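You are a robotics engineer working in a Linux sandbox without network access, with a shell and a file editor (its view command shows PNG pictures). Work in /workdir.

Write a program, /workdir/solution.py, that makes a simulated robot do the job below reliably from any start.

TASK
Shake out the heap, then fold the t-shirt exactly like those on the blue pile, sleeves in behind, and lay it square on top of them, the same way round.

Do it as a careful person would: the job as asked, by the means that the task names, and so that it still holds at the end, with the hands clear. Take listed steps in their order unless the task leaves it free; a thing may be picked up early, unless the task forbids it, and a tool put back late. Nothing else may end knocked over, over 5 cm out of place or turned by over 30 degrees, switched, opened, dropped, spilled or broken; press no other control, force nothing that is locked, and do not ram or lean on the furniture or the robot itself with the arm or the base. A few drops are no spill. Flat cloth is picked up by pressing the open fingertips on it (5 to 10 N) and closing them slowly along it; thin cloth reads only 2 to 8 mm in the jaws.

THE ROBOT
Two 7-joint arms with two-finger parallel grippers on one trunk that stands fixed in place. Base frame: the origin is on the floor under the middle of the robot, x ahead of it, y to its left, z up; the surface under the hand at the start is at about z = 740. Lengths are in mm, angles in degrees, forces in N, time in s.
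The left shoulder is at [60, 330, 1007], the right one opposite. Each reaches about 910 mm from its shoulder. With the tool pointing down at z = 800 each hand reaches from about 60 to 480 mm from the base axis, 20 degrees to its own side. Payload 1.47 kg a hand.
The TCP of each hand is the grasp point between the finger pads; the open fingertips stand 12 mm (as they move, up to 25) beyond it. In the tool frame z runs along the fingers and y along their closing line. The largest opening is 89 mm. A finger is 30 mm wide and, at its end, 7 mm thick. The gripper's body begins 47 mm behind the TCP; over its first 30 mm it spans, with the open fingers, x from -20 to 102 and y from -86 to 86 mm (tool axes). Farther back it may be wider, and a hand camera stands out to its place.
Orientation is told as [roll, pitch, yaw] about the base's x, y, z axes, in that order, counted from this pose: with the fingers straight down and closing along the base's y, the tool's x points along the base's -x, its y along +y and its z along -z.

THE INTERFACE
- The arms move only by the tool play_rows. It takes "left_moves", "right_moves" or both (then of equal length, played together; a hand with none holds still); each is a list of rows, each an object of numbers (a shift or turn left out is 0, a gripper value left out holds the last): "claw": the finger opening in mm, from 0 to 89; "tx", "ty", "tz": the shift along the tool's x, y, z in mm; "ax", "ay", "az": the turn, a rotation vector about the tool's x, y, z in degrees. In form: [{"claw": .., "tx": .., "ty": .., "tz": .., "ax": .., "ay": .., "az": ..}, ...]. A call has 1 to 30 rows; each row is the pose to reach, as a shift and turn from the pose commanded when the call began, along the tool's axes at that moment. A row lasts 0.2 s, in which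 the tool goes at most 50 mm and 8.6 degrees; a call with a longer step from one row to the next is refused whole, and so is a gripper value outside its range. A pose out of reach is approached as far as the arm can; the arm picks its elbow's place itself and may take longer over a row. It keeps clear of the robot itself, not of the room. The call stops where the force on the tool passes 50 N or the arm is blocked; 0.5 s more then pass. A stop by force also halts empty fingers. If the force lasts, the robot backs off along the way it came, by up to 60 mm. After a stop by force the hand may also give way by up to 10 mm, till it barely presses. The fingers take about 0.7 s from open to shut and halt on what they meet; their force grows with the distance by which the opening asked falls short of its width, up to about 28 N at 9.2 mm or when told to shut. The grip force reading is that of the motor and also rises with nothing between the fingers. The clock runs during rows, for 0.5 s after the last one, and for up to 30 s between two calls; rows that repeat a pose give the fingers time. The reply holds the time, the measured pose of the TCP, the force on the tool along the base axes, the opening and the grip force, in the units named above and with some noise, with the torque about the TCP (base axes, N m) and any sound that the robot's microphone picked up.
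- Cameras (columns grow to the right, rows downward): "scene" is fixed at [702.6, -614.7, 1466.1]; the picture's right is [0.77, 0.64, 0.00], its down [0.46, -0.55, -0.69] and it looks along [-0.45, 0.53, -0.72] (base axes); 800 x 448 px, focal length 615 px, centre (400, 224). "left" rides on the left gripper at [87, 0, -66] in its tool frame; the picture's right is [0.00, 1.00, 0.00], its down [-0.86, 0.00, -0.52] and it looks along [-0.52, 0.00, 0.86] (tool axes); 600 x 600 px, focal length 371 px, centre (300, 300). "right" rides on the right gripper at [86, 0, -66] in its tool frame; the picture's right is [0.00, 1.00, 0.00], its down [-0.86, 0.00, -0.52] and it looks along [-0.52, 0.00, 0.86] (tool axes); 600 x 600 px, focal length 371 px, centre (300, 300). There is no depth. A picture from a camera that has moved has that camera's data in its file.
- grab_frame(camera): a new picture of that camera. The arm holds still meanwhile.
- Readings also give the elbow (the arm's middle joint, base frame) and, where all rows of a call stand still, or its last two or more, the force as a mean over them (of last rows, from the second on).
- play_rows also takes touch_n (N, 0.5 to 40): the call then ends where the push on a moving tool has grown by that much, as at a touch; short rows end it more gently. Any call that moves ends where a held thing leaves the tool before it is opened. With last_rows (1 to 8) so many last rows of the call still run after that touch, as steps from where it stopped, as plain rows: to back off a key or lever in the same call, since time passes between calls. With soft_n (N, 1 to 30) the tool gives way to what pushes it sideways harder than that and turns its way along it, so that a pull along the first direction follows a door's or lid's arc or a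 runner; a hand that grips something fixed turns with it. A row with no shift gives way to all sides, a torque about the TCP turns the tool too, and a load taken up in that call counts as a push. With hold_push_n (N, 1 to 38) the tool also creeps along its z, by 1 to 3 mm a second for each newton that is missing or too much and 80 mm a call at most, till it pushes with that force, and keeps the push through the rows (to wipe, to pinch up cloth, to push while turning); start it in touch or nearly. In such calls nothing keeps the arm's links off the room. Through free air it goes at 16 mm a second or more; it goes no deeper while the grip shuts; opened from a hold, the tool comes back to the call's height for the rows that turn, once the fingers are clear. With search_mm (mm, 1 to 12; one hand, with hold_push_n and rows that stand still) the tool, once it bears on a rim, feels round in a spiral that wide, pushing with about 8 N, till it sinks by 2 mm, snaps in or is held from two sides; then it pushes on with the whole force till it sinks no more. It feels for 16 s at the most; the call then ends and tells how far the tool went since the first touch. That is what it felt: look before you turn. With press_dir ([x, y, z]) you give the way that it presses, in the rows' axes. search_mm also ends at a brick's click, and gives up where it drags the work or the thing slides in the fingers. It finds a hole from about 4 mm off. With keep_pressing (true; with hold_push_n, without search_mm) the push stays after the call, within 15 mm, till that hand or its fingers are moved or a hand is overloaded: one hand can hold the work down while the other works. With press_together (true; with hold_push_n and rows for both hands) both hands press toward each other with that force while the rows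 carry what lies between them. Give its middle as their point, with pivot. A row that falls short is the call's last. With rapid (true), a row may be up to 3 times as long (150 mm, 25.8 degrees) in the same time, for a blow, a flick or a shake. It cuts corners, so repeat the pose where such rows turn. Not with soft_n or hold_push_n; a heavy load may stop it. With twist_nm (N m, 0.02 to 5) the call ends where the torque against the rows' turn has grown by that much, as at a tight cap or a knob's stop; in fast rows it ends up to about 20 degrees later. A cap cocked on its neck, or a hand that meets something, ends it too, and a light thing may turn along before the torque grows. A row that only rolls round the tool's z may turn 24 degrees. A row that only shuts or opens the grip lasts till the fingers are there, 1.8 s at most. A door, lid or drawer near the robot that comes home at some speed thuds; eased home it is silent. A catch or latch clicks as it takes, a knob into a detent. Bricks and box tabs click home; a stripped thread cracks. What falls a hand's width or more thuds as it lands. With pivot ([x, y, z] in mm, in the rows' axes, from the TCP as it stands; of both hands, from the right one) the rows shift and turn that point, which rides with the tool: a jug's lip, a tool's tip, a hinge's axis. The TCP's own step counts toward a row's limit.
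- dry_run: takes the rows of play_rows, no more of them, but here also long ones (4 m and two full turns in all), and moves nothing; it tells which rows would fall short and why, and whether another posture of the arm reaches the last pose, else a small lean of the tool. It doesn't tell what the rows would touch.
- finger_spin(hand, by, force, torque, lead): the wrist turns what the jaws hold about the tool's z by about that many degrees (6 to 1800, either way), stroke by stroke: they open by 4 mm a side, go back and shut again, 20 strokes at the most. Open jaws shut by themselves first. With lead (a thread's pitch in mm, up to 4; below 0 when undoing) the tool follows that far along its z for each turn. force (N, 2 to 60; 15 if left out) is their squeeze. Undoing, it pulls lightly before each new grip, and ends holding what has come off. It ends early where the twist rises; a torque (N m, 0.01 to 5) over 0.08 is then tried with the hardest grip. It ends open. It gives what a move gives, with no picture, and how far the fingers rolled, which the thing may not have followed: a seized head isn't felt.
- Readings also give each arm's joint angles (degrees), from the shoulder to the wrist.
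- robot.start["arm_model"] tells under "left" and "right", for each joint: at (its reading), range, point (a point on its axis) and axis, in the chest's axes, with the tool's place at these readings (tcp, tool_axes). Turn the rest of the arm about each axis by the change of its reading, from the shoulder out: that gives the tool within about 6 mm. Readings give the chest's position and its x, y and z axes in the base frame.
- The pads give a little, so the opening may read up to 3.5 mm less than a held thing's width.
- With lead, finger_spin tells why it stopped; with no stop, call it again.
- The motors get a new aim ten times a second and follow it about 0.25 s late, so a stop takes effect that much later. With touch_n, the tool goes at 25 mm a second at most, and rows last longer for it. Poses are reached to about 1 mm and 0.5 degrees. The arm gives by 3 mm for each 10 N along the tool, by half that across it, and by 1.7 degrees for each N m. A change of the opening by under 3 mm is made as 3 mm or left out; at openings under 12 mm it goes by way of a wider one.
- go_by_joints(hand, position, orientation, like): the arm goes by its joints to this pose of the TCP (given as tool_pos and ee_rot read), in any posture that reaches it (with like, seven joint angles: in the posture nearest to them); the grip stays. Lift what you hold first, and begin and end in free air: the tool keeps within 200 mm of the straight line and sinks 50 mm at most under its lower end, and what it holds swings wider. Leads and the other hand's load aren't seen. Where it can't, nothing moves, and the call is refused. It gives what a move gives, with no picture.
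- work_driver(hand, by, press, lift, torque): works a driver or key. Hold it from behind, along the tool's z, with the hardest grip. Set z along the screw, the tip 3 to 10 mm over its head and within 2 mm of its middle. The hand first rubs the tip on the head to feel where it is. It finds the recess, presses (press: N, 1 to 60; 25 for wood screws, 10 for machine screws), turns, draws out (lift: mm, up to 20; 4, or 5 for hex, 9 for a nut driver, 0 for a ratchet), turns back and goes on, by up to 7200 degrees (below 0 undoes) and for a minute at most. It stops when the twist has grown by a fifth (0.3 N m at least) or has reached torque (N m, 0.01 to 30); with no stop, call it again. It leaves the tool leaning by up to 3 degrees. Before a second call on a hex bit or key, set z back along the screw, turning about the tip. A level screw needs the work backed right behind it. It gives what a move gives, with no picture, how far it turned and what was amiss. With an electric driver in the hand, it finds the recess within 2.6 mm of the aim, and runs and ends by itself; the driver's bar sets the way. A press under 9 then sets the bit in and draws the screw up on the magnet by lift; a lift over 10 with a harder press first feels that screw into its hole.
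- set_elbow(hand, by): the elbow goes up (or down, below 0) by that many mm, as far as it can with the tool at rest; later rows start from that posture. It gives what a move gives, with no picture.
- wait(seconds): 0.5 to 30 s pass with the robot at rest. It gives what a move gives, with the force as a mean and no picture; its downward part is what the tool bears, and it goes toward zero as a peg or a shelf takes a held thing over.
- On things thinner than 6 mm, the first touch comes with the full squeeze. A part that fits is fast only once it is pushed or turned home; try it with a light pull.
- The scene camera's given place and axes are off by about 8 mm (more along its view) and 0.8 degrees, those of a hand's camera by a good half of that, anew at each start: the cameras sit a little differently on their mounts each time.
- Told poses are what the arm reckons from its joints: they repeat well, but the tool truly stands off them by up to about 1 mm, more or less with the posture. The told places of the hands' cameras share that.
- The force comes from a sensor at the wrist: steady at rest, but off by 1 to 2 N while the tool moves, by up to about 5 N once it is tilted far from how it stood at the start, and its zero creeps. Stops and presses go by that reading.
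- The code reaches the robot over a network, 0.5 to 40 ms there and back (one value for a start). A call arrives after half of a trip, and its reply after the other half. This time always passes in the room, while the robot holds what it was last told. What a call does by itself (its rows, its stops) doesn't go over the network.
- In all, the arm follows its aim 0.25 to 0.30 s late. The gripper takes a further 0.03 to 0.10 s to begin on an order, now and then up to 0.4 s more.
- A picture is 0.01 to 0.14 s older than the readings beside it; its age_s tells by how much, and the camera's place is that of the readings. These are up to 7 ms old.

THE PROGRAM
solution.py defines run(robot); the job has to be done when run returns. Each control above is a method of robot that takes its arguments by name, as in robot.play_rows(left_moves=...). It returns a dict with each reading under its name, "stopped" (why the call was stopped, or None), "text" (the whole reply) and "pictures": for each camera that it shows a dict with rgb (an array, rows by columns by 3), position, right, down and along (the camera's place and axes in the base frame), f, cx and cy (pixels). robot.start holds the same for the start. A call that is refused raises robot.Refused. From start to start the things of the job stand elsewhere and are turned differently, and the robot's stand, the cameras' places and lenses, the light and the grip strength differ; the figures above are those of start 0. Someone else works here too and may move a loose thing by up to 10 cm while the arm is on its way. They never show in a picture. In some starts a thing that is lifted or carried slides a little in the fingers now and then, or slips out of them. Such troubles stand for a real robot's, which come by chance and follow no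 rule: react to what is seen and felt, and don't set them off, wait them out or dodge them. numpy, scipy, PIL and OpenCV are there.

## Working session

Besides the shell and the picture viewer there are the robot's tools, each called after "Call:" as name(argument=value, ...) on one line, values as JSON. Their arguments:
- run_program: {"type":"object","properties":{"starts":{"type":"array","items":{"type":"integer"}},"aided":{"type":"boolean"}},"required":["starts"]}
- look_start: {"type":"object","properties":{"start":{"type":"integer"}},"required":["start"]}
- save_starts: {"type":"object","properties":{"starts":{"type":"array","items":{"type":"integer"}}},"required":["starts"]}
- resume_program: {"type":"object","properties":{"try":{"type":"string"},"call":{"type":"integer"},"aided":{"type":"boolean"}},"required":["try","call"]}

Start 0 reads:
time_s: 0.0
left_tool_pos: [462.4, -13.7, 1036.1]
left_ee_rot: [0.0, 0.1, 0.1]
left_wrist_force: [0.0, 0.0, 0.0]
left_wrist_torque: [0.0, 0.0, 0.0]
left_gripper_width: 88.8
left_grasp_force: 0.1
left_joint angles: [33.7, 10.1, 7.5, 93.3, -1.3, 76.8, -138.4]
left_elbow: [140.9, 267.0, 1286.0]
right_tool_pos: [412.0, -489.7, 1025.4]
right_ee_rot: [0.1, 0.1, 0.1]
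right_wrist_force: [0.0, 0.0, 0.0]
right_wrist_torque: [0.0, 0.0, 0.0]
right_gripper_width: 88.8
right_grasp_force: 0.0
right_joint angles: [-79.2, -26.9, 45.5, 124.5, 19.4, 76.0, 138.0]
right_elbow: [78.1, -224.9, 1284.9]
chest position: [0.0, -0.0, 1007.0]
chest axes: [[1.0, 0.0004, 0.0], [-0.0004, 1.0, 0.0], [0.0, 0.0, 1.0]]
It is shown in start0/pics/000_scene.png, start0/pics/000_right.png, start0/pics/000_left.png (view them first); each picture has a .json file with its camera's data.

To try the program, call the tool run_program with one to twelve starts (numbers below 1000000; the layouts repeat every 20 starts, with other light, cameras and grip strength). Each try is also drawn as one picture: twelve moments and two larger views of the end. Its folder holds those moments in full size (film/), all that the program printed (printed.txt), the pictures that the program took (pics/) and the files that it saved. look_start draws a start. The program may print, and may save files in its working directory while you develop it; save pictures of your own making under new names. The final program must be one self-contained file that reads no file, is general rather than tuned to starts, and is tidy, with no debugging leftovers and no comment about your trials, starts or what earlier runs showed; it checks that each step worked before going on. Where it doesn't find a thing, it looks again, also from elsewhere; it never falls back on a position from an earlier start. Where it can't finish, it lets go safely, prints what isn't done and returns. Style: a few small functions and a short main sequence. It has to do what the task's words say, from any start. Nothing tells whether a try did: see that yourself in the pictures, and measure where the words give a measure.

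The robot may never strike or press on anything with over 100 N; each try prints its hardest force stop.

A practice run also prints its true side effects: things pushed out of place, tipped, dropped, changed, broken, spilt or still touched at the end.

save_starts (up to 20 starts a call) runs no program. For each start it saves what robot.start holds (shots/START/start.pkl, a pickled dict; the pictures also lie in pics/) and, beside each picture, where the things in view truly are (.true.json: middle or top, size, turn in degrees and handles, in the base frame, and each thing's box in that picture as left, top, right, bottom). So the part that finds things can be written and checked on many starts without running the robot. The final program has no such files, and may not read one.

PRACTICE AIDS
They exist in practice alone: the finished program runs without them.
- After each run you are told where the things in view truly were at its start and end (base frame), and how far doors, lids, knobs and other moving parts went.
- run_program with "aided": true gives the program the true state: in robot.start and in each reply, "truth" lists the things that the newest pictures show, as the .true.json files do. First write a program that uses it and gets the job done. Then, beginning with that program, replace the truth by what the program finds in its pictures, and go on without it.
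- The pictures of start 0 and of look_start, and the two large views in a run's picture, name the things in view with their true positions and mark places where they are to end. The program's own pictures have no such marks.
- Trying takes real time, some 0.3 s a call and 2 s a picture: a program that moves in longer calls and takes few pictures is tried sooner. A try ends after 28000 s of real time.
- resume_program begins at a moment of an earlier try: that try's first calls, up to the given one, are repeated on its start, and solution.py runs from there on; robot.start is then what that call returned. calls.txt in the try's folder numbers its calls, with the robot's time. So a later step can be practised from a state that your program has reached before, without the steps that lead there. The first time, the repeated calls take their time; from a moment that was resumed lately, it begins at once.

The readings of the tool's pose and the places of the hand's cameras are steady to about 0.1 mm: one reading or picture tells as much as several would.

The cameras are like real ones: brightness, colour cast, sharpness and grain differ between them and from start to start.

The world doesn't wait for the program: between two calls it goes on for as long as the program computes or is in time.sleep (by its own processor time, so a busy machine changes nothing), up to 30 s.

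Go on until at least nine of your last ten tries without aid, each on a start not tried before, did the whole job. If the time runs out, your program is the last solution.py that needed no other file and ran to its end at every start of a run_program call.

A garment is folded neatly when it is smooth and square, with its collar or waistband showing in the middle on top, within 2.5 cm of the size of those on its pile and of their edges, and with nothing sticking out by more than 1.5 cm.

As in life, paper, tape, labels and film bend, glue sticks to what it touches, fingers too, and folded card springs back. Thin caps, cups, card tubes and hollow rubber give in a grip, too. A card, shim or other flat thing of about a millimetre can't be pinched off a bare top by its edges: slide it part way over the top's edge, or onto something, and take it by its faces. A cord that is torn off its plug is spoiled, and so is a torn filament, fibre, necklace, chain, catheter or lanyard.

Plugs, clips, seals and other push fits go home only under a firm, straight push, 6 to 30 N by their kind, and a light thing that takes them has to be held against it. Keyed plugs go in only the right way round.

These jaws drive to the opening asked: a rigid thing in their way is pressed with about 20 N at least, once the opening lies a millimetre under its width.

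```bash
cd /workdir; ls -laR . | head -50; cat start0/pics/*.json; nproc; free -g; python3 -c "import sys, numpy, scipy, cv2, PIL; print(sys.version, numpy.__version__, scipy.__version__, cv2.__version__, PIL.__version__)"; pip list 2>/dev/null
```

```text
.:
total 16
drwxr-xr-x  4 agent agent 4096 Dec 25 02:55 .
drwxr-xr-x 22 root  root  4096 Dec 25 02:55 ..
drwxr-xr-x  2 agent agent 4096 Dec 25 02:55 pics
drwxr-xr-x  3 agent agent 4096 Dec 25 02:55 start0

./pics:
total 8
drwxr-xr-x 2 agent agent 4096 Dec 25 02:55 .
drwxr-xr-x 4 agent agent 4096 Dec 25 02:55 ..

./start0:
total 12
drwxr-xr-x 3 agent agent 4096 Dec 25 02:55 .
drwxr-xr-x 4 agent agent 4096 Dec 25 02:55 ..
drwxr-xr-x 2 agent agent 4096 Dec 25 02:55 pics

./start0/pics:
total 1412
drwxr-xr-x 2 agent agent   4096 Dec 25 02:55 .
drwxr-xr-x 3 agent agent   4096 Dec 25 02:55 ..
-rw-r--r-- 1 agent agent    192 Jan  1  1970 000_left.json
-rw-r--r-- 1 agent agent 424488 Jan  1  1970 000_left.png
-rw-r--r-- 1 agent agent    194 Jan  1  1970 000_right.json
-rw-r--r-- 1 agent agent 491169 Jan  1  1970 000_right.png
-rw-r--r-- 1 agent agent    196 Jan  1  1970 000_scene.json
-rw-r--r-- 1 agent agent 507869 Jan  1  1970 000_scene.png
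{"position": [375.4, -14.4, 1101.6], "right": [-0.0019, 1.0, 0.0012], "down": [0.8566, 0.001, 0.5161], "along": [0.5161, 0.0021, -0.8566], "f": 371.4, "cx": 300.0, "cy": 300.0, "age_s": 0.041}{"position": [326.0, -491.5, 1091.3], "right": [-0.0017, 1.0, 0.0022], "down": [0.8569, 0.0003, 0.5155], "along": [0.5155, 0.0028, -0.8569], "f": 371.4, "cx": 300.0, "cy": 300.0, "age_s": 0.049}{"position": [702.6, -614.7, 1466.1], "right": [0.7654, 0.6435, 0.0], "down": [0.4648, -0.5529, -0.6916], "along": [-0.4451, 0.5293, -0.7223], "f": 615.4, "cx": 400.0, "cy": 224.0, "age_s": 0.024}2
               total        used        free      shared  buff/cache   available
Mem:               3           0           3           0           0           3
Swap:              0           0           0
3.13.15 (main, Aug  5 2026, 12:25:43) [GCC 15.3.0] 2.3.5 1.16.1 4.12.0 12.3.0
```

View /workdir/start0/pics/000_scene.png

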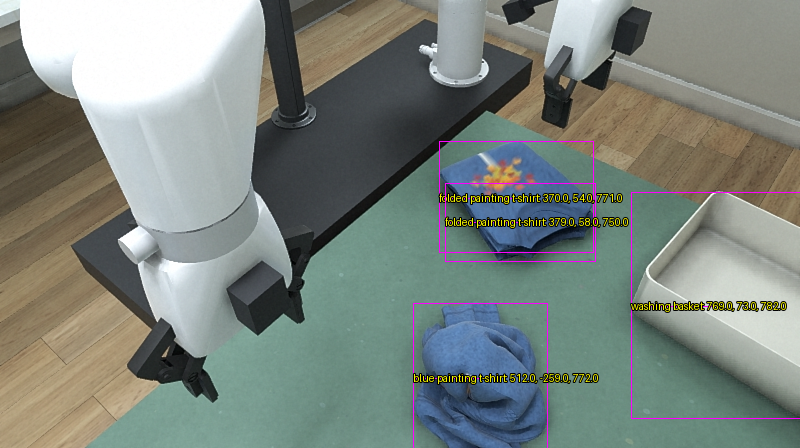

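View /workdir/start0/pics/000_left.png

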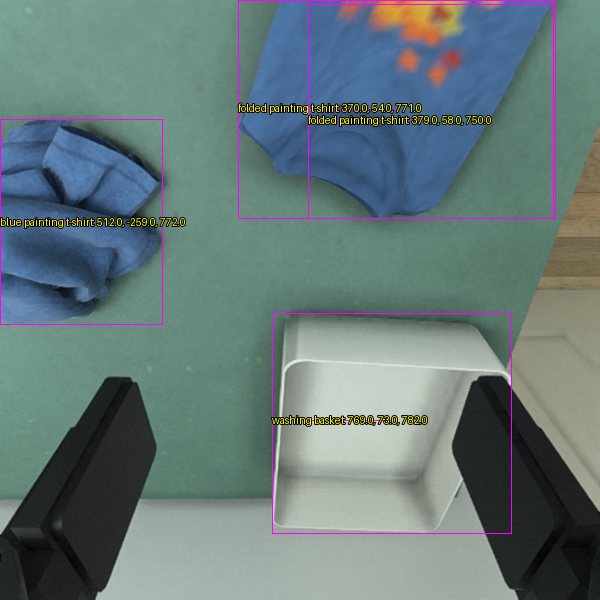

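View /workdir/start0/pics/000_right.png

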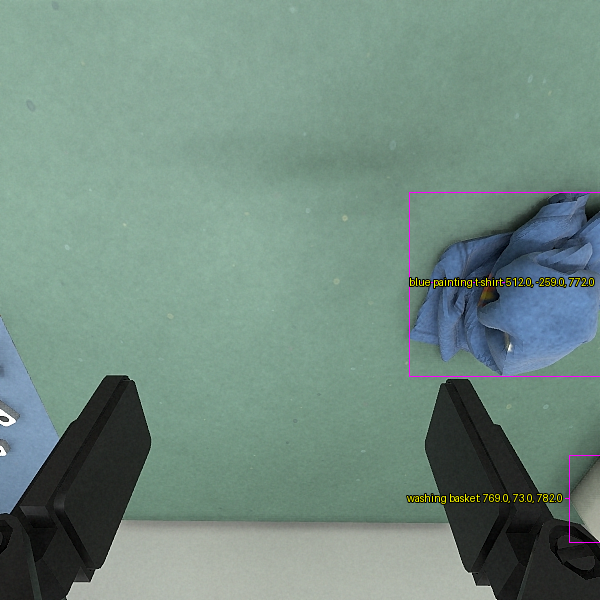

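Call:
save_starts(starts=[0,1,2,3,4,5,6,7,8,9,10,11,12,13,14,15,16,17,18,19])

```text
shots/0: start.pkl, pics/000_scene.true.json, pics/000_right.true.json, pics/000_left.true.json
shots/1: start.pkl, pics/000_scene.true.json, pics/000_right.true.json, pics/000_left.true.json
shots/2: start.pkl, pics/000_scene.true.json, pics/000_right.true.json, pics/000_left.true.json
shots/3: start.pkl, pics/000_scene.true.json, pics/000_right.true.json, pics/000_left.true.json
shots/4: start.pkl, pics/000_scene.true.json, pics/000_right.true.json, pics/000_left.true.json
shots/5: start.pkl, pics/000_scene.true.json, pics/000_right.true.json, pics/000_left.true.json
shots/6: start.pkl, pics/000_scene.true.json, pics/000_right.true.json, pics/000_left.true.json
shots/7: start.pkl, pics/000_scene.true.json, pics/000_right.true.json, pics/000_left.true.json
shots/8: start.pkl, pics/000_scene.true.json, pics/000_right.true.json, pics/000_left.true.json
shots/9: start.pkl, pics/000_scene.true.json, pics/000_right.true.json, pics/000_left.true.json
shots/10: start.pkl, pics/000_scene.true.json, pics/000_right.true.json, pics/000_left.true.json
shots/11: start.pkl, pics/000_scene.true.json, pics/000_right.true.json, pics/000_left.true.json
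shots/12: start.pkl, pics/000_scene.true.json, pics/000_right.true.json, pics/000_left.true.json
shots/13: start.pkl, pics/000_scene.true.json, pics/000_right.true.json, pics/000_left.true.json
shots/14: start.pkl, pics/000_scene.true.json, pics/000_right.true.json, pics/000_left.true.json
shots/15: start.pkl, pics/000_scene.true.json, pics/000_right.true.json, pics/000_left.true.json
shots/16: start.pkl, pics/000_scene.true.json, pics/000_right.true.json, pics/000_left.true.json
shots/17: start.pkl, pics/000_scene.true.json, pics/000_right.true.json, pics/000_left.true.json
shots/18: start.pkl, pics/000_scene.true.json, pics/000_right.true.json, pics/000_left.true.json
shots/19: start.pkl, pics/000_scene.true.json, pics/000_right.true.json, pics/000_left.true.json
```

Call:
look_start(start=1)

```text
time_s: 0.0
left_tool_pos: [461.3, -38.4, 1017.1]
left_ee_rot: [0.0, 0.0, 0.0]
left_wrist_force: [0.0, 0.0, 0.0]
left_wrist_torque: [0.0, 0.0, 0.0]
left_gripper_width: 88.7
left_grasp_force: 0.1
left_joint angles: [36.2, 13.3, 7.3, 92.2, -1.7, 74.6, -136.3]
left_elbow: [151.0, 254.8, 1279.8]
right_tool_pos: [401.1, -412.8, 1101.8]
right_ee_rot: [0.0, 0.0, 0.0]
right_wrist_force: [0.0, 0.0, 0.0]
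right_wrist_torque: [0.0, 0.0, 0.0]
right_gripper_width: 88.7
right_grasp_force: 0.0
right_joint angles: [-62.0, -31.5, 34.8, 117.5, 17.4, 89.3, 148.4]
right_elbow: [32.0, -213.1, 1278.9]
chest position: [0.1, 0.0, 1007.1]
chest axes: [[1.0, 0.0, 0.0], [0.0, 1.0, 0.0], [0.0, 0.0, 1.0]]
pictures: runs/002_start1/pics/000_scene.png, runs/002_start1/pics/000_right.png, runs/002_start1/pics/000_left.png
```

```bash
cd /workdir; ls shots/0/pics; cat shots/0/pics/000_scene.true.json; echo; python3 -c "
import pickle, json, numpy as np
s=pickle.load(open('shots/0/start.pkl','rb'))
for k,v in s.items():
    if k!='pictures': print(k, v)
print({k:{kk:(vv if kk!='rgb' else vv.shape) for kk,vv in v.items()} for k,v in s['pictures'].items()})
from PIL import Image
for cam,(w,h),n in (('scene',(400,224),4),('left',(300,300),5),('right',(300,300),5)):
    im=Image.new('RGB',(w*n,h*(20//n)))
    for i in range(20):
        s=pickle.load(open(f'shots/{i}/start.pkl','rb'))
        im.paste(Image.fromarray(s['pictures'][cam]['rgb']).resize((w,h)),((i%n)*w,(i//n)*h))
    im.save(f'/tmp/m_{cam}.png')
for i in range(20):
    seen={}
    for cam in ('scene','left','right'):
        d=json.load(open(f'shots/{i}/pics/000_{cam}.true.json'))
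        print(i,cam,d) if i==1 else None
"
```

```text
000_left.json
000_left.png
000_left.true.json
000_right.json
000_right.png
000_right.true.json
000_scene.json
000_scene.png
000_scene.true.json
{"time_s": 0.0, "things": [{"name": "blue painting t-shirt", "centre": [512.0, -259.0, 772.0], "corners": [[414.0, -215.0, 742.0], [583.0, -358.0, 744.0], [613.0, -310.0, 744.0], [465.0, -142.0, 748.0]], "top_z": 851.0, "own_corners": [[591.0, -254.0, 741.0], [519.0, -263.0, 741.0], [463.0, -161.0, 741.0], [567.0, -336.0, 741.0]], "lies_open": 0.21, "neck": [428.0, -237.0, 745.0], "box": [413, 303, 547, 448]}, {"name": "folded painting t-shirt", "centre": [370.0, 54.0, 771.0], "size": [189.0, 229.0, 21.0], "yaw": -113.0, "tilt": 0, "foot_top_z": [761.0, 782.0], "box": [439, 141, 593, 252]}, {"name": "folded painting t-shirt", "centre": [379.0, 58.0, 750.0], "size": [189.0, 229.0, 21.0], "yaw": -116.0, "tilt": 0, "foot_top_z": [738.0, 762.0], "box": [445, 183, 595, 261]}, {"name": "washing basket", "centre": [769.0, 73.0, 782.0], "size": [230.0, 300.0, 85.0], "yaw": 86.0, "tilt": 0, "foot_top_z": [740.0, 825.0], "box": [631, 192, 800, 418]}]}
stopped None
text time_s: 0.0
left_tool_pos: [462.4, -13.7, 1036.1]
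left_ee_rot: [0.0, 0.1, 0.1]
left_wrist_force: [0.0, 0.0, 0.0]
left_wrist_torque: [0.0, 0.0, 0.0]
left_gripper_width: 88.8
left_grasp_force: 0.1
left_joint angles: [33.7, 10.1, 7.5, 93.3, -1.3, 76.8, -138.4]
left_elbow: [140.9, 267.0, 1286.0]
right_tool_pos: [412.0, -489.7, 1025.4]
right_ee_rot: [0.1, 0.1, 0.1]
right_wrist_force: [0.0, 0.0, 0.0]
right_wrist_torque: [0.0, 0.0, 0.0]
right_gripper_width: 88.8
right_grasp_force: 0.0
right_joint angles: [-79.2, -26.9, 45.5, 124.5, 19.4, 76.0, 138.0]
right_elbow: [78.1, -224.9, 1284.9]
chest position: [0.0, -0.0, 1007.0]
chest axes: [[1.0, 0.0004, 0.0], [-0.0004, 1.0, 0.0], [0.0, 0.0, 1.0]]
time_s 0.0
left_tool_pos [462.4, -13.7, 1036.1]
left_ee_rot [0.0, 0.1, 0.1]
left_wrist_force [0.0, 0.0, 0.0]
left_wrist_torque [0.0, 0.0, 0.0]
left_gripper_width 88.8
left_grasp_force 0.1
left_joint angles [33.7, 10.1, 7.5, 93.3, -1.3, 76.8, -138.4]
left_elbow [140.9, 267.0, 1286.0]
right_tool_pos [412.0, -489.7, 1025.4]
right_ee_rot [0.1, 0.1, 0.1]
right_wrist_force [0.0, 0.0, 0.0]
right_wrist_torque [0.0, 0.0, 0.0]
right_gripper_width 88.8
right_grasp_force 0.0
right_joint angles [-79.2, -26.9, 45.5, 124.5, 19.4, 76.0, 138.0]
right_elbow [78.1, -224.9, 1284.9]
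chest position [0.0, -0.0, 1007.0]
chest axes [[1.0, 0.0004, 0.0], [-0.0004, 1.0, 0.0], [0.0, 0.0, 1.0]]
arm_model {'left': {'at': [33.73, 10.06, 7.54, 93.34, -1.32, 76.75, -138.44], 'range': [[-175.0, 175.0], [-116.0, 118.0], [-175.0, 175.0], [-3.0, 181.0], [-175.0, 175.0], [-95.0, 178.0], [-175.0, 175.0]], 'point': [[60.0, 330.0, 0.0], [60.0, 330.0, 0.0], [102.6, 301.6, 288.5], [141.4, 267.4, 279.4], [405.7, 36.2, 275.9], [405.7, 36.2, 275.9], [462.5, -14.0, 178.8]], 'axis': [[0.0, 0.0, -1.0], [0.5553, 0.8317, 0.0], [-0.1453, 0.097, -0.9846], [0.6579, 0.7527, -0.0229], [-0.7292, 0.6444, 0.2304], [0.6621, 0.7494, -0.0005], [0.0012, -0.0004, 1.0]], 'slides': [False, False, False, False, False, False, False], 'tcp': [462.4, -14.0, 29.0], 'tool_axes': [[-1.0, -0.0018, 0.0013], [-0.0018, 1.0, 0.0004], [-0.0012, 0.0004, -1.0]]}, 'right': {'at': [-79.24, -26.89, 45.51, 124.51, 19.41, 75.99, 137.97], 'range': [[-175.0, 175.0], [-116.0, 118.0], [-175.0, 175.0], [-3.0, 181.0], [-175.0, 175.0], [-95.0, 178.0], [-175.0, 175.0]], 'point': [[60.0, -330.0, 0.0], [60.0, -330.0, 0.0], [35.3, -199.8, 261.3], [78.2, -225.1, 278.0], [355.8, -439.7, 265.2], [355.8, -439.7, 265.2], [412.2, -490.4, 168.1]], 'axis': [[0.0, 0.0, 1.0], [0.9824, 0.1867, 0.0], [-0.0844, 0.4443, 0.8919], [0.5696, 0.7559, -0.3227], [0.7215, -0.6479, -0.2441], [0.668, 0.7441, -0.0004], [-0.0019, 0.0011, -1.0]], 'slides': [False, False, False, False, False, False, False], 'tcp': [411.9, -490.2, 18.3], 'tool_axes': [[-1.0, -0.0019, 0.0019], [-0.0019, 1.0, 0.0011], [-0.0019, 0.0011, -1.0]]}}
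{'scene': {'position': array([ 702.6, -614.7, 1466.1]), 'right': array([0.7654, 0.6435, 0.    ]), 'down': array([ 0.4648, -0.5529, -0.6916]), 'along': array([-0.4451,  0.5293, -0.7223]), 'f': 615.4, 'cx': 400.0, 'cy': 224.0, 'age_s': 0.024, 'rgb': (448, 800, 3)}, 'right': {'position': array([ 326. , -491.5, 1091.3]), 'right': array([-0.0017,  1.    ,  0.0022]), 'down': array([8.569e-01, 3.000e-04, 5.155e-01]), 'along': array([ 0.5155,  0.0028, -0.8569]), 'f': 371.4, 'cx': 300.0, 'cy': 300.0, 'age_s': 0.049, 'rgb': (600, 600, 3)}, 'left': {'position': array([ 375.4,  -14.4, 1101.6]), 'right': array([-0.0019,  1.    ,  0.0012]), 'down': array([0.8566, 0.001 , 0.5161]), 'along': array([ 0.5161,  0.0021, -0.8566]), 'f': 371.4, 'cx': 300.0, 'cy': 300.0, 'age_s': 0.041, 'rgb': (600, 600, 3)}}
1 scene {'time_s': 0.0, 'things': [{'name': 'blue painting t-shirt', 'centre': [512.0, -209.0, 772.0], 'corners': [[414.0, -165.0, 742.0], [583.0, -309.0, 744.0], [613.0, -260.0, 744.0], [464.0, -92.0, 748.0]], 'top_z': 851.0, 'own_corners': [[591.0, -205.0, 741.0], [519.0, -214.0, 741.0], [463.0, -111.0, 741.0], [567.0, -286.0, 741.0]], 'lies_open': 0.21, 'neck': [428.0, -187.0, 745.0], 'box': [408, 299, 543, 448]}, {'name': 'folded painting t-shirt', 'centre': [422.0, 51.0, 771.0], 'size': [189.0, 229.0, 21.0], 'yaw': -109.0, 'tilt': 0, 'foot_top_z': [761.0, 782.0], 'box': [449, 161, 618, 290]}, {'name': 'folded painting t-shirt', 'centre': [432.0, 54.0, 750.0], 'size': [189.0, 229.0, 21.0], 'yaw': -112.0, 'tilt': 0, 'foot_top_z': [738.0, 762.0], 'box': [459, 211, 620, 298]}, {'name': 'washing basket', 'centre': [785.0, 124.0, 782.0], 'size': [230.0, 300.0, 85.0], 'yaw': 92.0, 'tilt': 0, 'foot_top_z': [740.0, 825.0], 'box': [650, 200, 800, 426]}]}
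1 left {'time_s': 0.0, 'things': [{'name': 'blue painting t-shirt', 'centre': [512.0, -209.0, 772.0], 'corners': [[414.0, -165.0, 742.0], [583.0, -309.0, 744.0], [613.0, -260.0, 744.0], [464.0, -92.0, 748.0]], 'top_z': 851.0, 'own_corners': [[591.0, -205.0, 741.0], [519.0, -214.0, 741.0], [463.0, -111.0, 741.0], [567.0, -286.0, 741.0]], 'lies_open': 0.21, 'neck': [428.0, -187.0, 745.0], 'box': [0, 131, 239, 336]}, {'name': 'folded painting t-shirt', 'centre': [422.0, 51.0, 771.0], 'size': [189.0, 229.0, 21.0], 'yaw': -109.0, 'tilt': 0, 'foot_top_z': [761.0, 782.0], 'box': [267, 0, 579, 282]}, {'name': 'folded painting t-shirt', 'centre': [432.0, 54.0, 750.0], 'size': [189.0, 229.0, 21.0], 'yaw': -112.0, 'tilt': 0, 'foot_top_z': [738.0, 762.0], 'box': [378, 264, 398, 279]}, {'name': 'washing basket', 'centre': [785.0, 124.0, 782.0], 'size': [230.0, 300.0, 85.0], 'yaw': 92.0, 'tilt': 0, 'foot_top_z': [740.0, 825.0], 'box': [330, 340, 569, 551]}]}
1 right {'time_s': 0.0, 'things': [{'name': 'blue painting t-shirt', 'centre': [512.0, -209.0, 772.0], 'corners': [[414.0, -165.0, 742.0], [583.0, -309.0, 744.0], [613.0, -260.0, 744.0], [464.0, -92.0, 748.0]], 'top_z': 851.0, 'own_corners': [[591.0, -205.0, 741.0], [519.0, -214.0, 741.0], [463.0, -111.0, 741.0], [567.0, -286.0, 741.0]], 'lies_open': 0.21, 'neck': [428.0, -187.0, 745.0], 'box': [371, 182, 563, 335]}, {'name': 'folded painting t-shirt', 'centre': [422.0, 51.0, 771.0], 'size': [189.0, 229.0, 21.0], 'yaw': -109.0, 'tilt': 0, 'foot_top_z': [761.0, 782.0], 'box': [587, 224, 600, 250]}, {'name': 'folded painting t-shirt', 'centre': [432.0, 54.0, 750.0], 'size': [189.0, 229.0, 21.0], 'yaw': -112.0, 'tilt': 0, 'foot_top_z': [738.0, 762.0], 'box': [576, 209, 600, 264]}, {'name': 'washing basket', 'centre': [785.0, 124.0, 782.0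], 'size': [230.0, 300.0, 85.0], 'yaw': 92.0, 'tilt': 0, 'foot_top_z': [740.0, 825.0], 'box': [527, 340, 600, 511]}]}
```

View /tmp/m_scene.png

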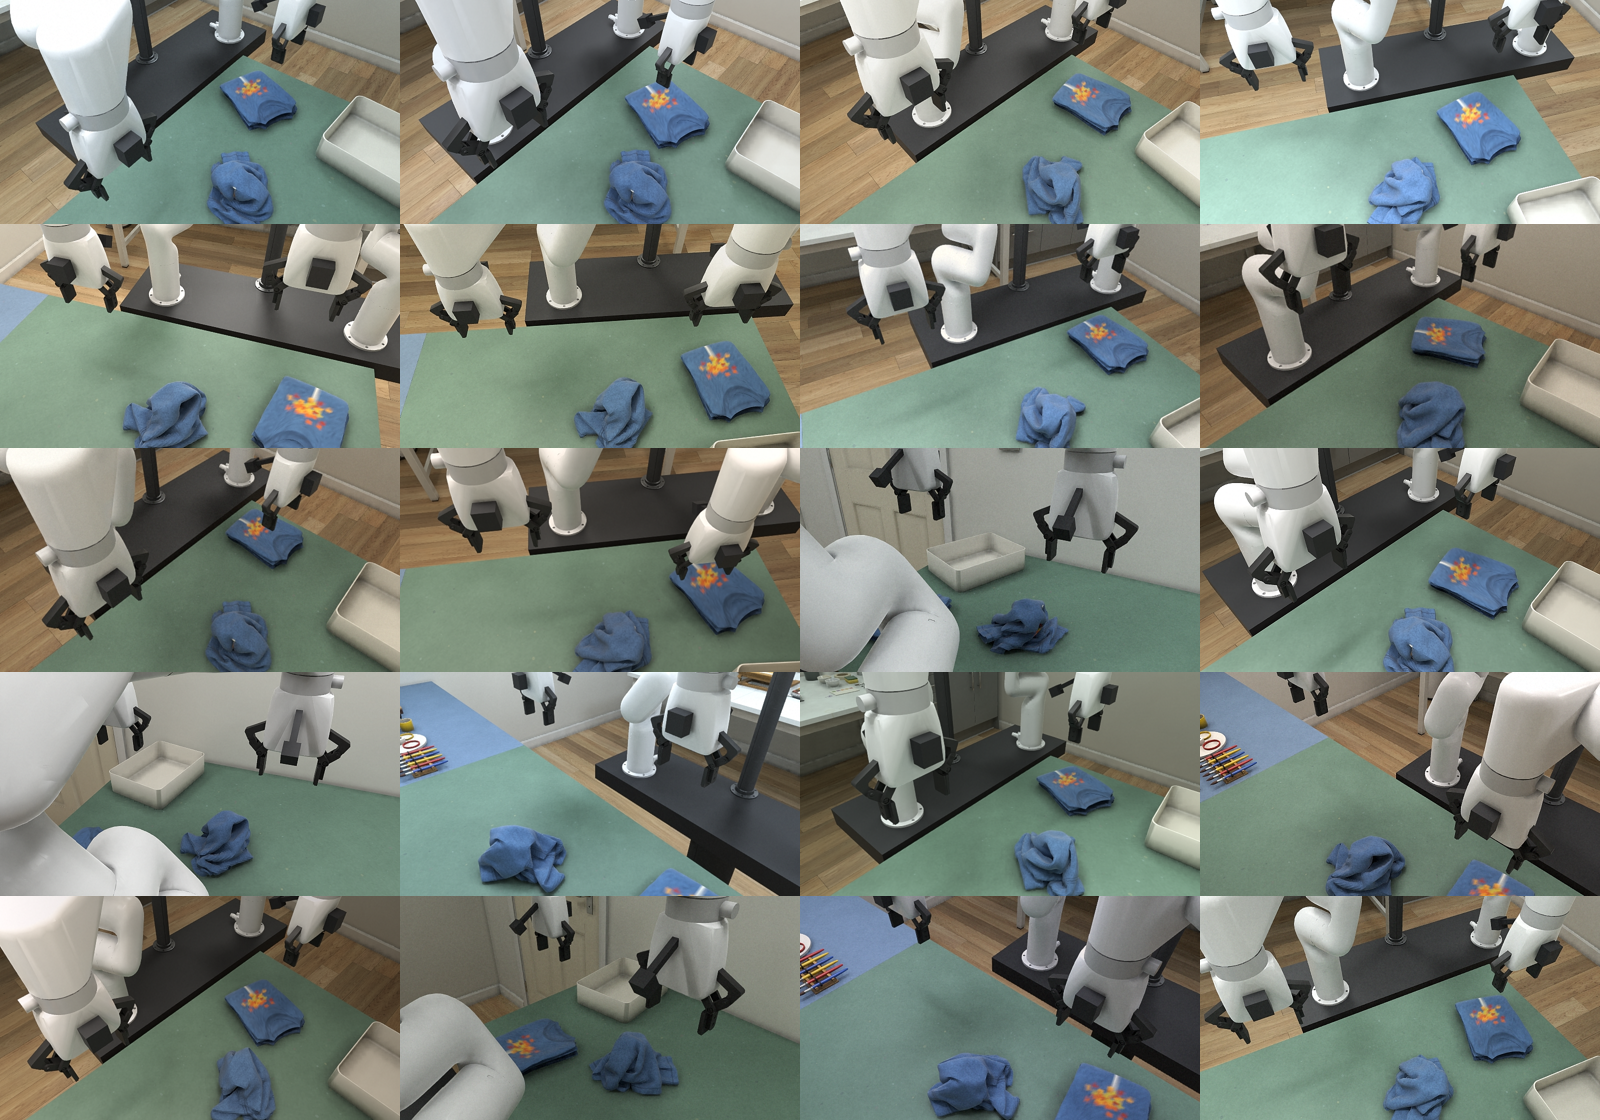

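View /tmp/m_left.png

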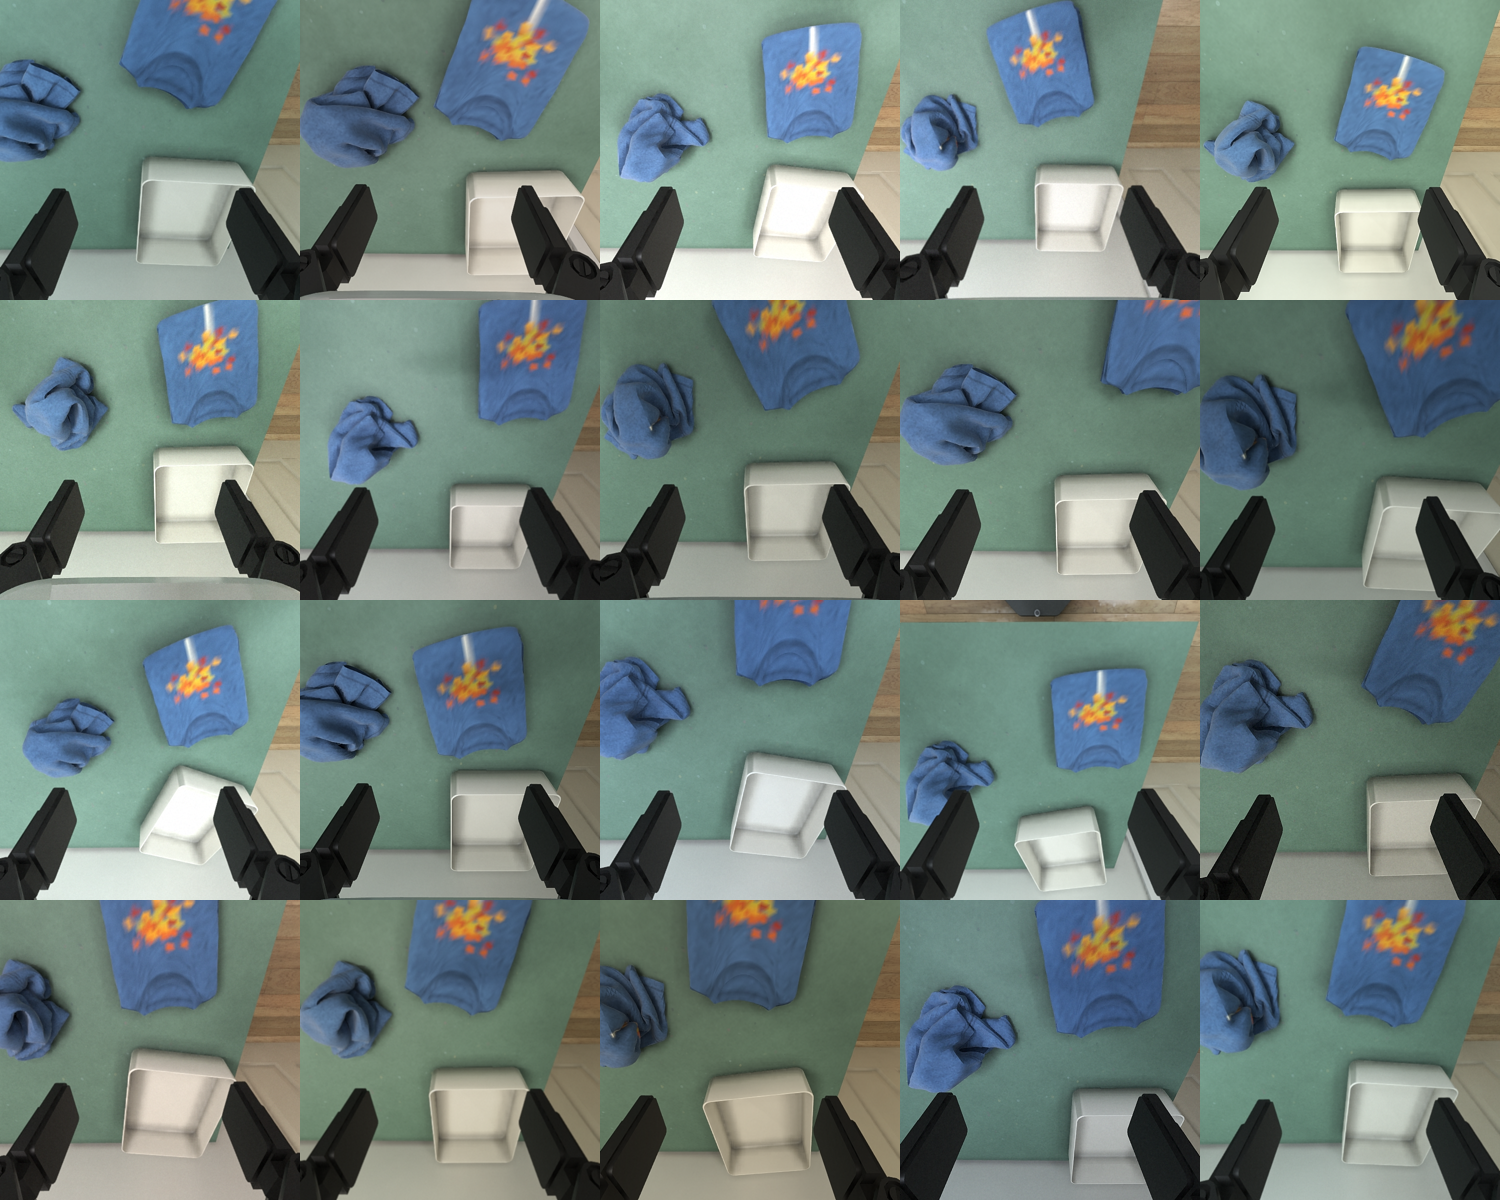

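View /tmp/m_right.png

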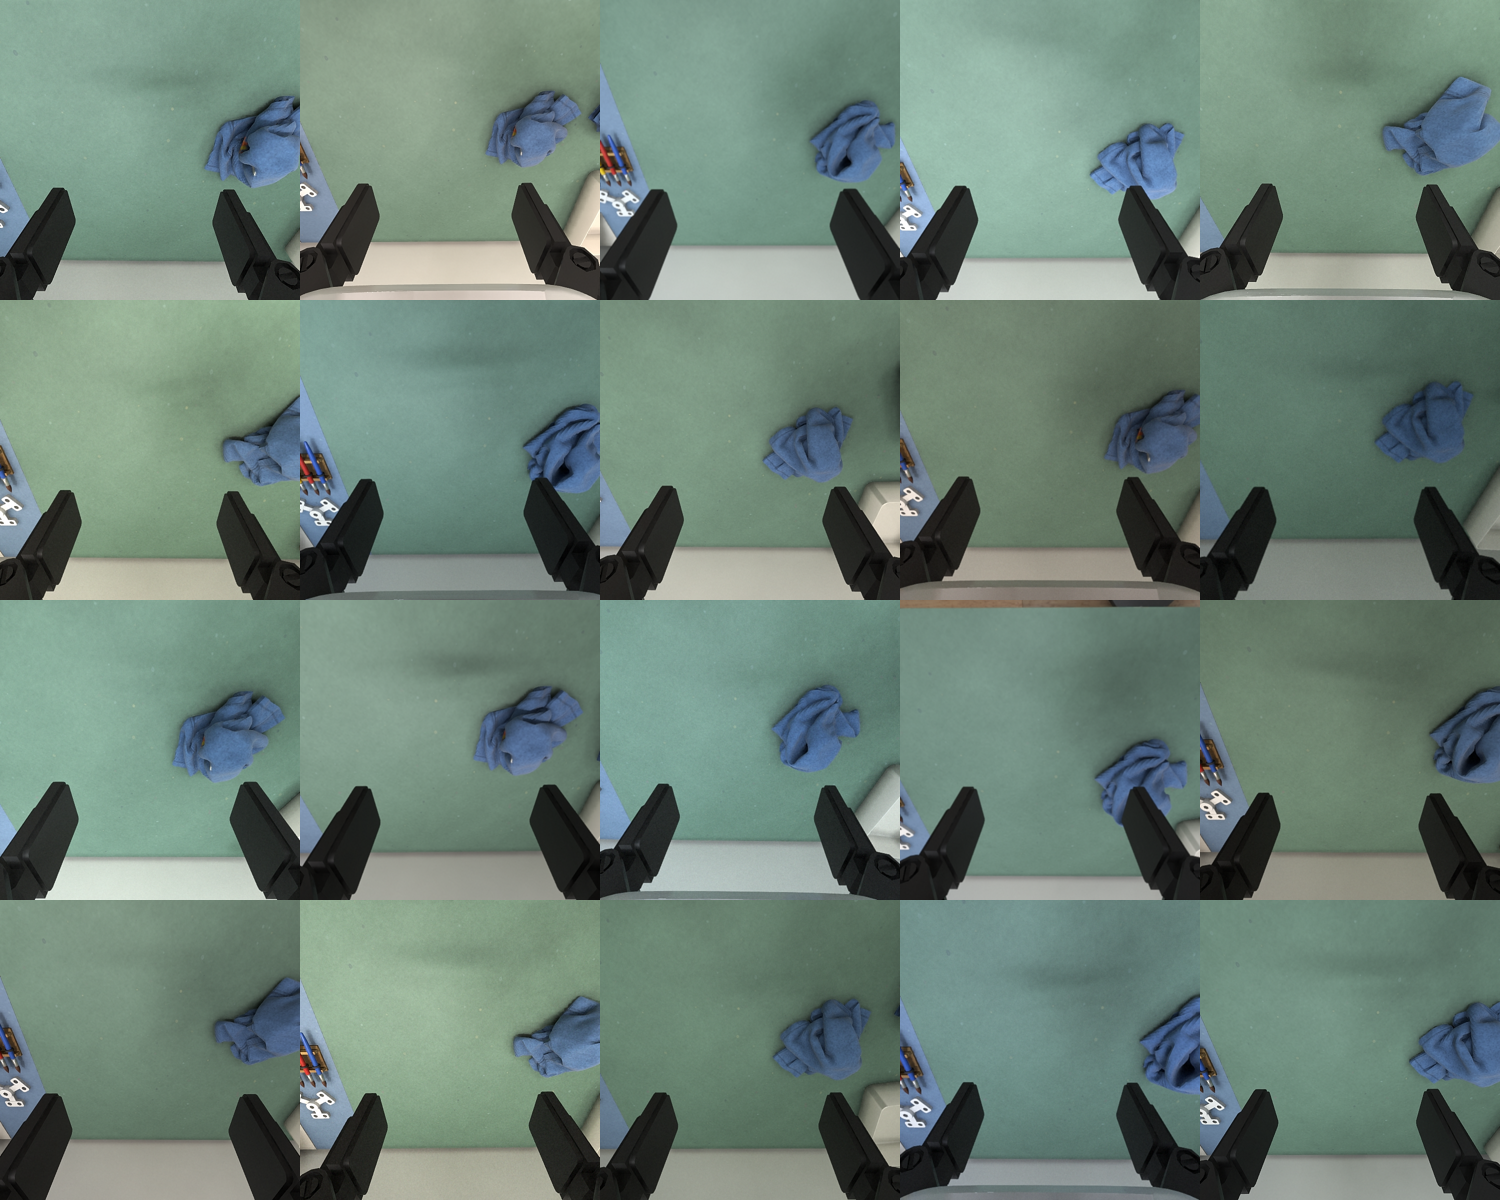

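```bash
cd /workdir; python3 -c "
import pickle, json, numpy as np
for i in range(20):
    seen={}
    for cam in ('scene','left','right'):
        d=json.load(open(f'shots/{i}/pics/000_{cam}.true.json'))
        for t in d['things']:
            seen[(t['name'],t['centre'][2]//10)]=t
    s=pickle.load(open(f'shots/{i}/start.pkl','rb'))
    print(i,'cam',s['pictures']['scene']['position'],s['pictures']['scene']['along'], s['pictures']['scene']['f'], s['pictures']['left']['f'],s['pictures']['right']['f'], s['chest position'], s['left_tool_pos'], s['right_tool_pos'])
    print('    ',' | '.join(f\"{t['name'][:6]} {t['centre']} {t.get('yaw','')} {t.get('lies_open','')} {t.get('top_z','')}\" for t in seen.values()))
"
```

```text
0 cam [ 702.6 -614.7 1466.1] [-0.4451  0.5293 -0.7223] 615.4 371.4 371.4 [0.0, -0.0, 1007.0] [462.4, -13.7, 1036.1] [412.0, -489.7, 1025.4]
     blue p [512.0, -259.0, 772.0]  0.21 851.0 | folded [370.0, 54.0, 771.0] -113.0   | folded [379.0, 58.0, 750.0] -116.0   | washin [769.0, 73.0, 782.0] 86.0  
1 cam [ 676.4 -538.1 1485.9] [-0.4351  0.482  -0.7605] 615.4 371.4 371.4 [0.1, 0.0, 1007.1] [461.3, -38.4, 1017.1] [401.1, -412.8, 1101.8]
     blue p [512.0, -209.0, 772.0]  0.21 851.0 | folded [422.0, 51.0, 771.0] -109.0   | folded [432.0, 54.0, 750.0] -112.0   | washin [785.0, 124.0, 782.0] 92.0  
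2 cam [ 697.5 -632.2 1509. ] [-0.4784  0.4682 -0.7429] 615.4 371.4 371.4 [0.1, 0.2, 1006.9] [389.2, -41.2, 1082.5] [362.9, -505.8, 1114.6]
     blue p [515.0, -263.0, 775.0]  0.18 857.0 | folded [400.0, 73.0, 771.0] -82.0   | folded [411.0, 83.0, 750.0] -85.0  
3 cam [ 831.  -391.3 1544.4] [-0.578   0.1509 -0.802 ] 615.4 371.4 371.4 [-0.0, 0.1, 1006.9] [391.3, -11.2, 1110.1] [335.0, -518.4, 1077.0]
     blue p [518.0, -291.0, 772.0]  0.2 851.0 | folded [371.0, -23.0, 771.0] -75.0   | folded [381.0, -10.0, 750.0] -78.0  
4 cam [ 845.2   33.3 1439.1] [-0.6526 -0.2051 -0.7294] 615.4 371.4 371.4 [-0.1, -0.1, 1006.9] [380.9, 90.2, 1072.5] [441.4, -324.3, 1029.9]
     blue p [515.0, -137.0, 775.0]  0.18 857.0 | folded [431.0, 165.0, 771.0] -104.0   | folded [441.0, 164.0, 750.0] -107.0  
5 cam [ 812.4 -254.4 1536.1] [-0.5788  0.0489 -0.814 ] 615.4 371.4 371.4 [-0.1, -0.1, 1007.2] [462.6, 0.5, 1087.3] [413.7, -465.7, 1034.0]
     blue p [515.0, -187.0, 775.0]  0.18 857.0 | folded [437.0, 121.0, 771.0] -76.0   | folded [447.0, 133.0, 750.0] -79.0  
6 cam [ 845.4 -566.4 1428.3] [-0.6618  0.3417 -0.6673] 615.4 371.4 371.4 [-0.0, 0.0, 1006.9] [385.4, -67.7, 1079.0] [366.1, -530.2, 1064.5]
     blue p [515.0, -263.0, 775.0]  0.18 857.0 | folded [351.0, 76.0, 771.0] -83.0   | folded [362.0, 85.0, 750.0] -86.0  
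7 cam [ 747.5 -626.7 1362.2] [-0.5168  0.5901 -0.6203] 615.4 371.4 371.4 [0.3, 0.0, 1007.2] [461.8, -26.7, 1052.3] [366.8, -389.7, 1103.3]
     blue p [518.0, -241.0, 772.0]  0.2 851.0 | folded [379.0, 36.0, 771.0] -61.0   | folded [385.0, 41.0, 750.0] -64.0  
8 cam [ 676.3 -590.7 1491.1] [-0.4434  0.4738 -0.7609] 615.4 371.4 371.4 [0.2, -0.1, 1007.2] [457.2, -75.5, 1033.4] [402.4, -498.6, 1064.5]
     blue p [512.0, -259.0, 772.0]  0.21 851.0 | folded [347.0, 98.0, 771.0] -89.0   | folded [358.0, 102.0, 750.0] -91.0  
9 cam [ 791.7 -305.  1502.3] [-0.5772  0.0769 -0.813 ] 615.4 371.4 371.4 [-0.1, 0.0, 1007.2] [459.4, -55.7, 982.2] [427.5, -428.8, 1096.6]
     blue p [518.0, -241.0, 772.0]  0.2 851.0 | folded [392.0, 62.0, 771.0] -63.0   | folded [399.0, 67.0, 750.0] -66.0   | washin [773.0, 106.0, 782.0] 85.0  
10 cam [ -91.4 -531.2 1269.8] [ 0.7854  0.4537 -0.421 ] 615.4 371.4 371.4 [0.1, 0.1, 1007.1] [386.2, -64.7, 1081.9] [402.4, -407.2, 1040.2]
     blue p [512.0, -259.0, 772.0]  0.21 851.0 | folded [406.0, 41.0, 771.0] -70.0   | folded [414.0, 50.0, 750.0] -73.0  
11 cam [ 738.7 -507.3 1399.6] [-0.5107  0.5078 -0.6938] 615.4 371.4 371.4 [-0.1, 0.5, 1007.0] [462.6, 17.2, 1032.7] [410.2, -363.5, 1053.6]
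     blue p [512.0, -209.0, 772.0]  0.21 851.0 | folded [481.0, 62.0, 771.0] -77.0   | folded [492.0, 74.0, 750.0] -80.0   | washin [798.0, 136.0, 782.0] 90.0  
12 cam [ -86.4 -430.5 1377.5] [ 0.7837  0.2908 -0.5488] 615.4 371.4 371.4 [0.1, 0.1, 1007.0] [462.8, -14.3, 1067.3] [410.1, -407.9, 1096.5]
     blue p [515.0, -263.0, 775.0]  0.18 857.0 | folded [345.0, 48.0, 771.0] -89.0   | folded [355.0, 52.0, 750.0] -91.0   | washin [783.0, 64.0, 782.0] 79.0  
13 cam [ 829.8  304.9 1353. ] [-0.5342 -0.6254 -0.5688] 615.4 371.4 371.4 [-0.0, 0.1, 1006.9] [388.3, 49.8, 1055.2] [414.2, -407.6, 1022.7]
     blue p [615.0, -213.0, 775.0]  0.18 857.0 | folded [468.0, 146.0, 771.0] -84.0  
14 cam [ 773.5 -695.4 1331.6] [-0.551   0.6392 -0.5364] 615.4 371.4 371.4 [-0.1, 0.1, 1007.1] [462.5, -18.6, 1030.5] [419.5, -484.5, 1054.2]
     blue p [515.0, -213.0, 775.0]  0.18 857.0 | folded [397.0, 115.0, 771.0] -111.0   | folded [406.0, 118.0, 750.0] -114.0  
15 cam [ 785.8  130.9 1472.9] [-0.537  -0.5036 -0.6768] 615.4 371.4 371.4 [0.0, 0.1, 1007.0] [462.0, 26.1, 1055.0] [420.5, -509.9, 1100.7]
     blue p [515.0, -237.0, 775.0]  0.18 857.0 | folded [398.0, 49.0, 771.0] -83.0   | folded [409.0, 58.0, 750.0] -86.0   | washin [764.0, 77.0, 782.0] 82.0  
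16 cam [ 698.2 -576.3 1531.9] [-0.4527  0.4439 -0.7733] 615.4 371.4 371.4 [-0.1, 0.0, 1007.0] [462.6, -16.0, 1067.1] [388.8, -509.7, 1090.8]
     blue p [515.0, -237.0, 775.0]  0.18 857.0 | folded [392.0, 6.0, 771.0] -104.0   | folded [402.0, 6.0, 750.0] -107.0  
17 cam [  36.9 -631.7 1352.5] [ 0.5747  0.6227 -0.531 ] 615.4 371.4 371.4 [0.1, -0.0, 1007.1] [462.8, 8.9, 1034.8] [393.9, -420.6, 1082.4]
     blue p [518.0, -241.0, 772.0]  0.2 851.0 | folded [372.0, 12.0, 771.0] -97.0   | folded [382.0, 9.0, 750.0] -99.0   | washin [796.0, 51.0, 782.0] 98.0  
18 cam [ 789.5  122.1 1444.3] [-0.4991 -0.4433 -0.7446] 615.4 371.4 371.4 [0.1, -0.1, 1007.0] [462.2, 25.6, 1030.9] [462.4, -443.5, 1018.5]
     blue p [565.0, -163.0, 775.0]  0.18 857.0 | folded [430.0, 110.0, 771.0] -78.0   | folded [441.0, 122.0, 750.0] -80.0   | blue r [620.0, -762.0, 761.0] -90.0  
19 cam [ 803.7 -462.3 1514.5] [-0.568   0.2911 -0.7698] 615.4 371.4 371.4 [0.0, 0.1, 1006.9] [492.2, -6.4, 1048.6] [392.5, -506.5, 1057.2]
     blue p [518.0, -241.0, 772.0]  0.2 851.0 | folded [436.0, 58.0, 771.0] -105.0   | folded [446.0, 58.0, 750.0] -107.0   | washin [808.0, 91.0, 782.0] 85.0  
```

```bash
cd /workdir; python3 -c "
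import pickle
from PIL import Image
im=Image.new('RGB',(1500,900))
s=pickle.load(open('shots/13/start.pkl','rb'))
im.paste(Image.fromarray(s['pictures']['left']['rgb']).crop((280,110,520,370)).resize((720,780),Image.LANCZOS),(0,0))
s=pickle.load(open('shots/3/start.pkl','rb'))
im.paste(Image.fromarray(s['pictures']['scene']['rgb']).crop((450,160,670,350)).resize((780,674),Image.LANCZOS),(720,0))
im.save('/tmp/a.png')
"
```

```text
(no output)
```

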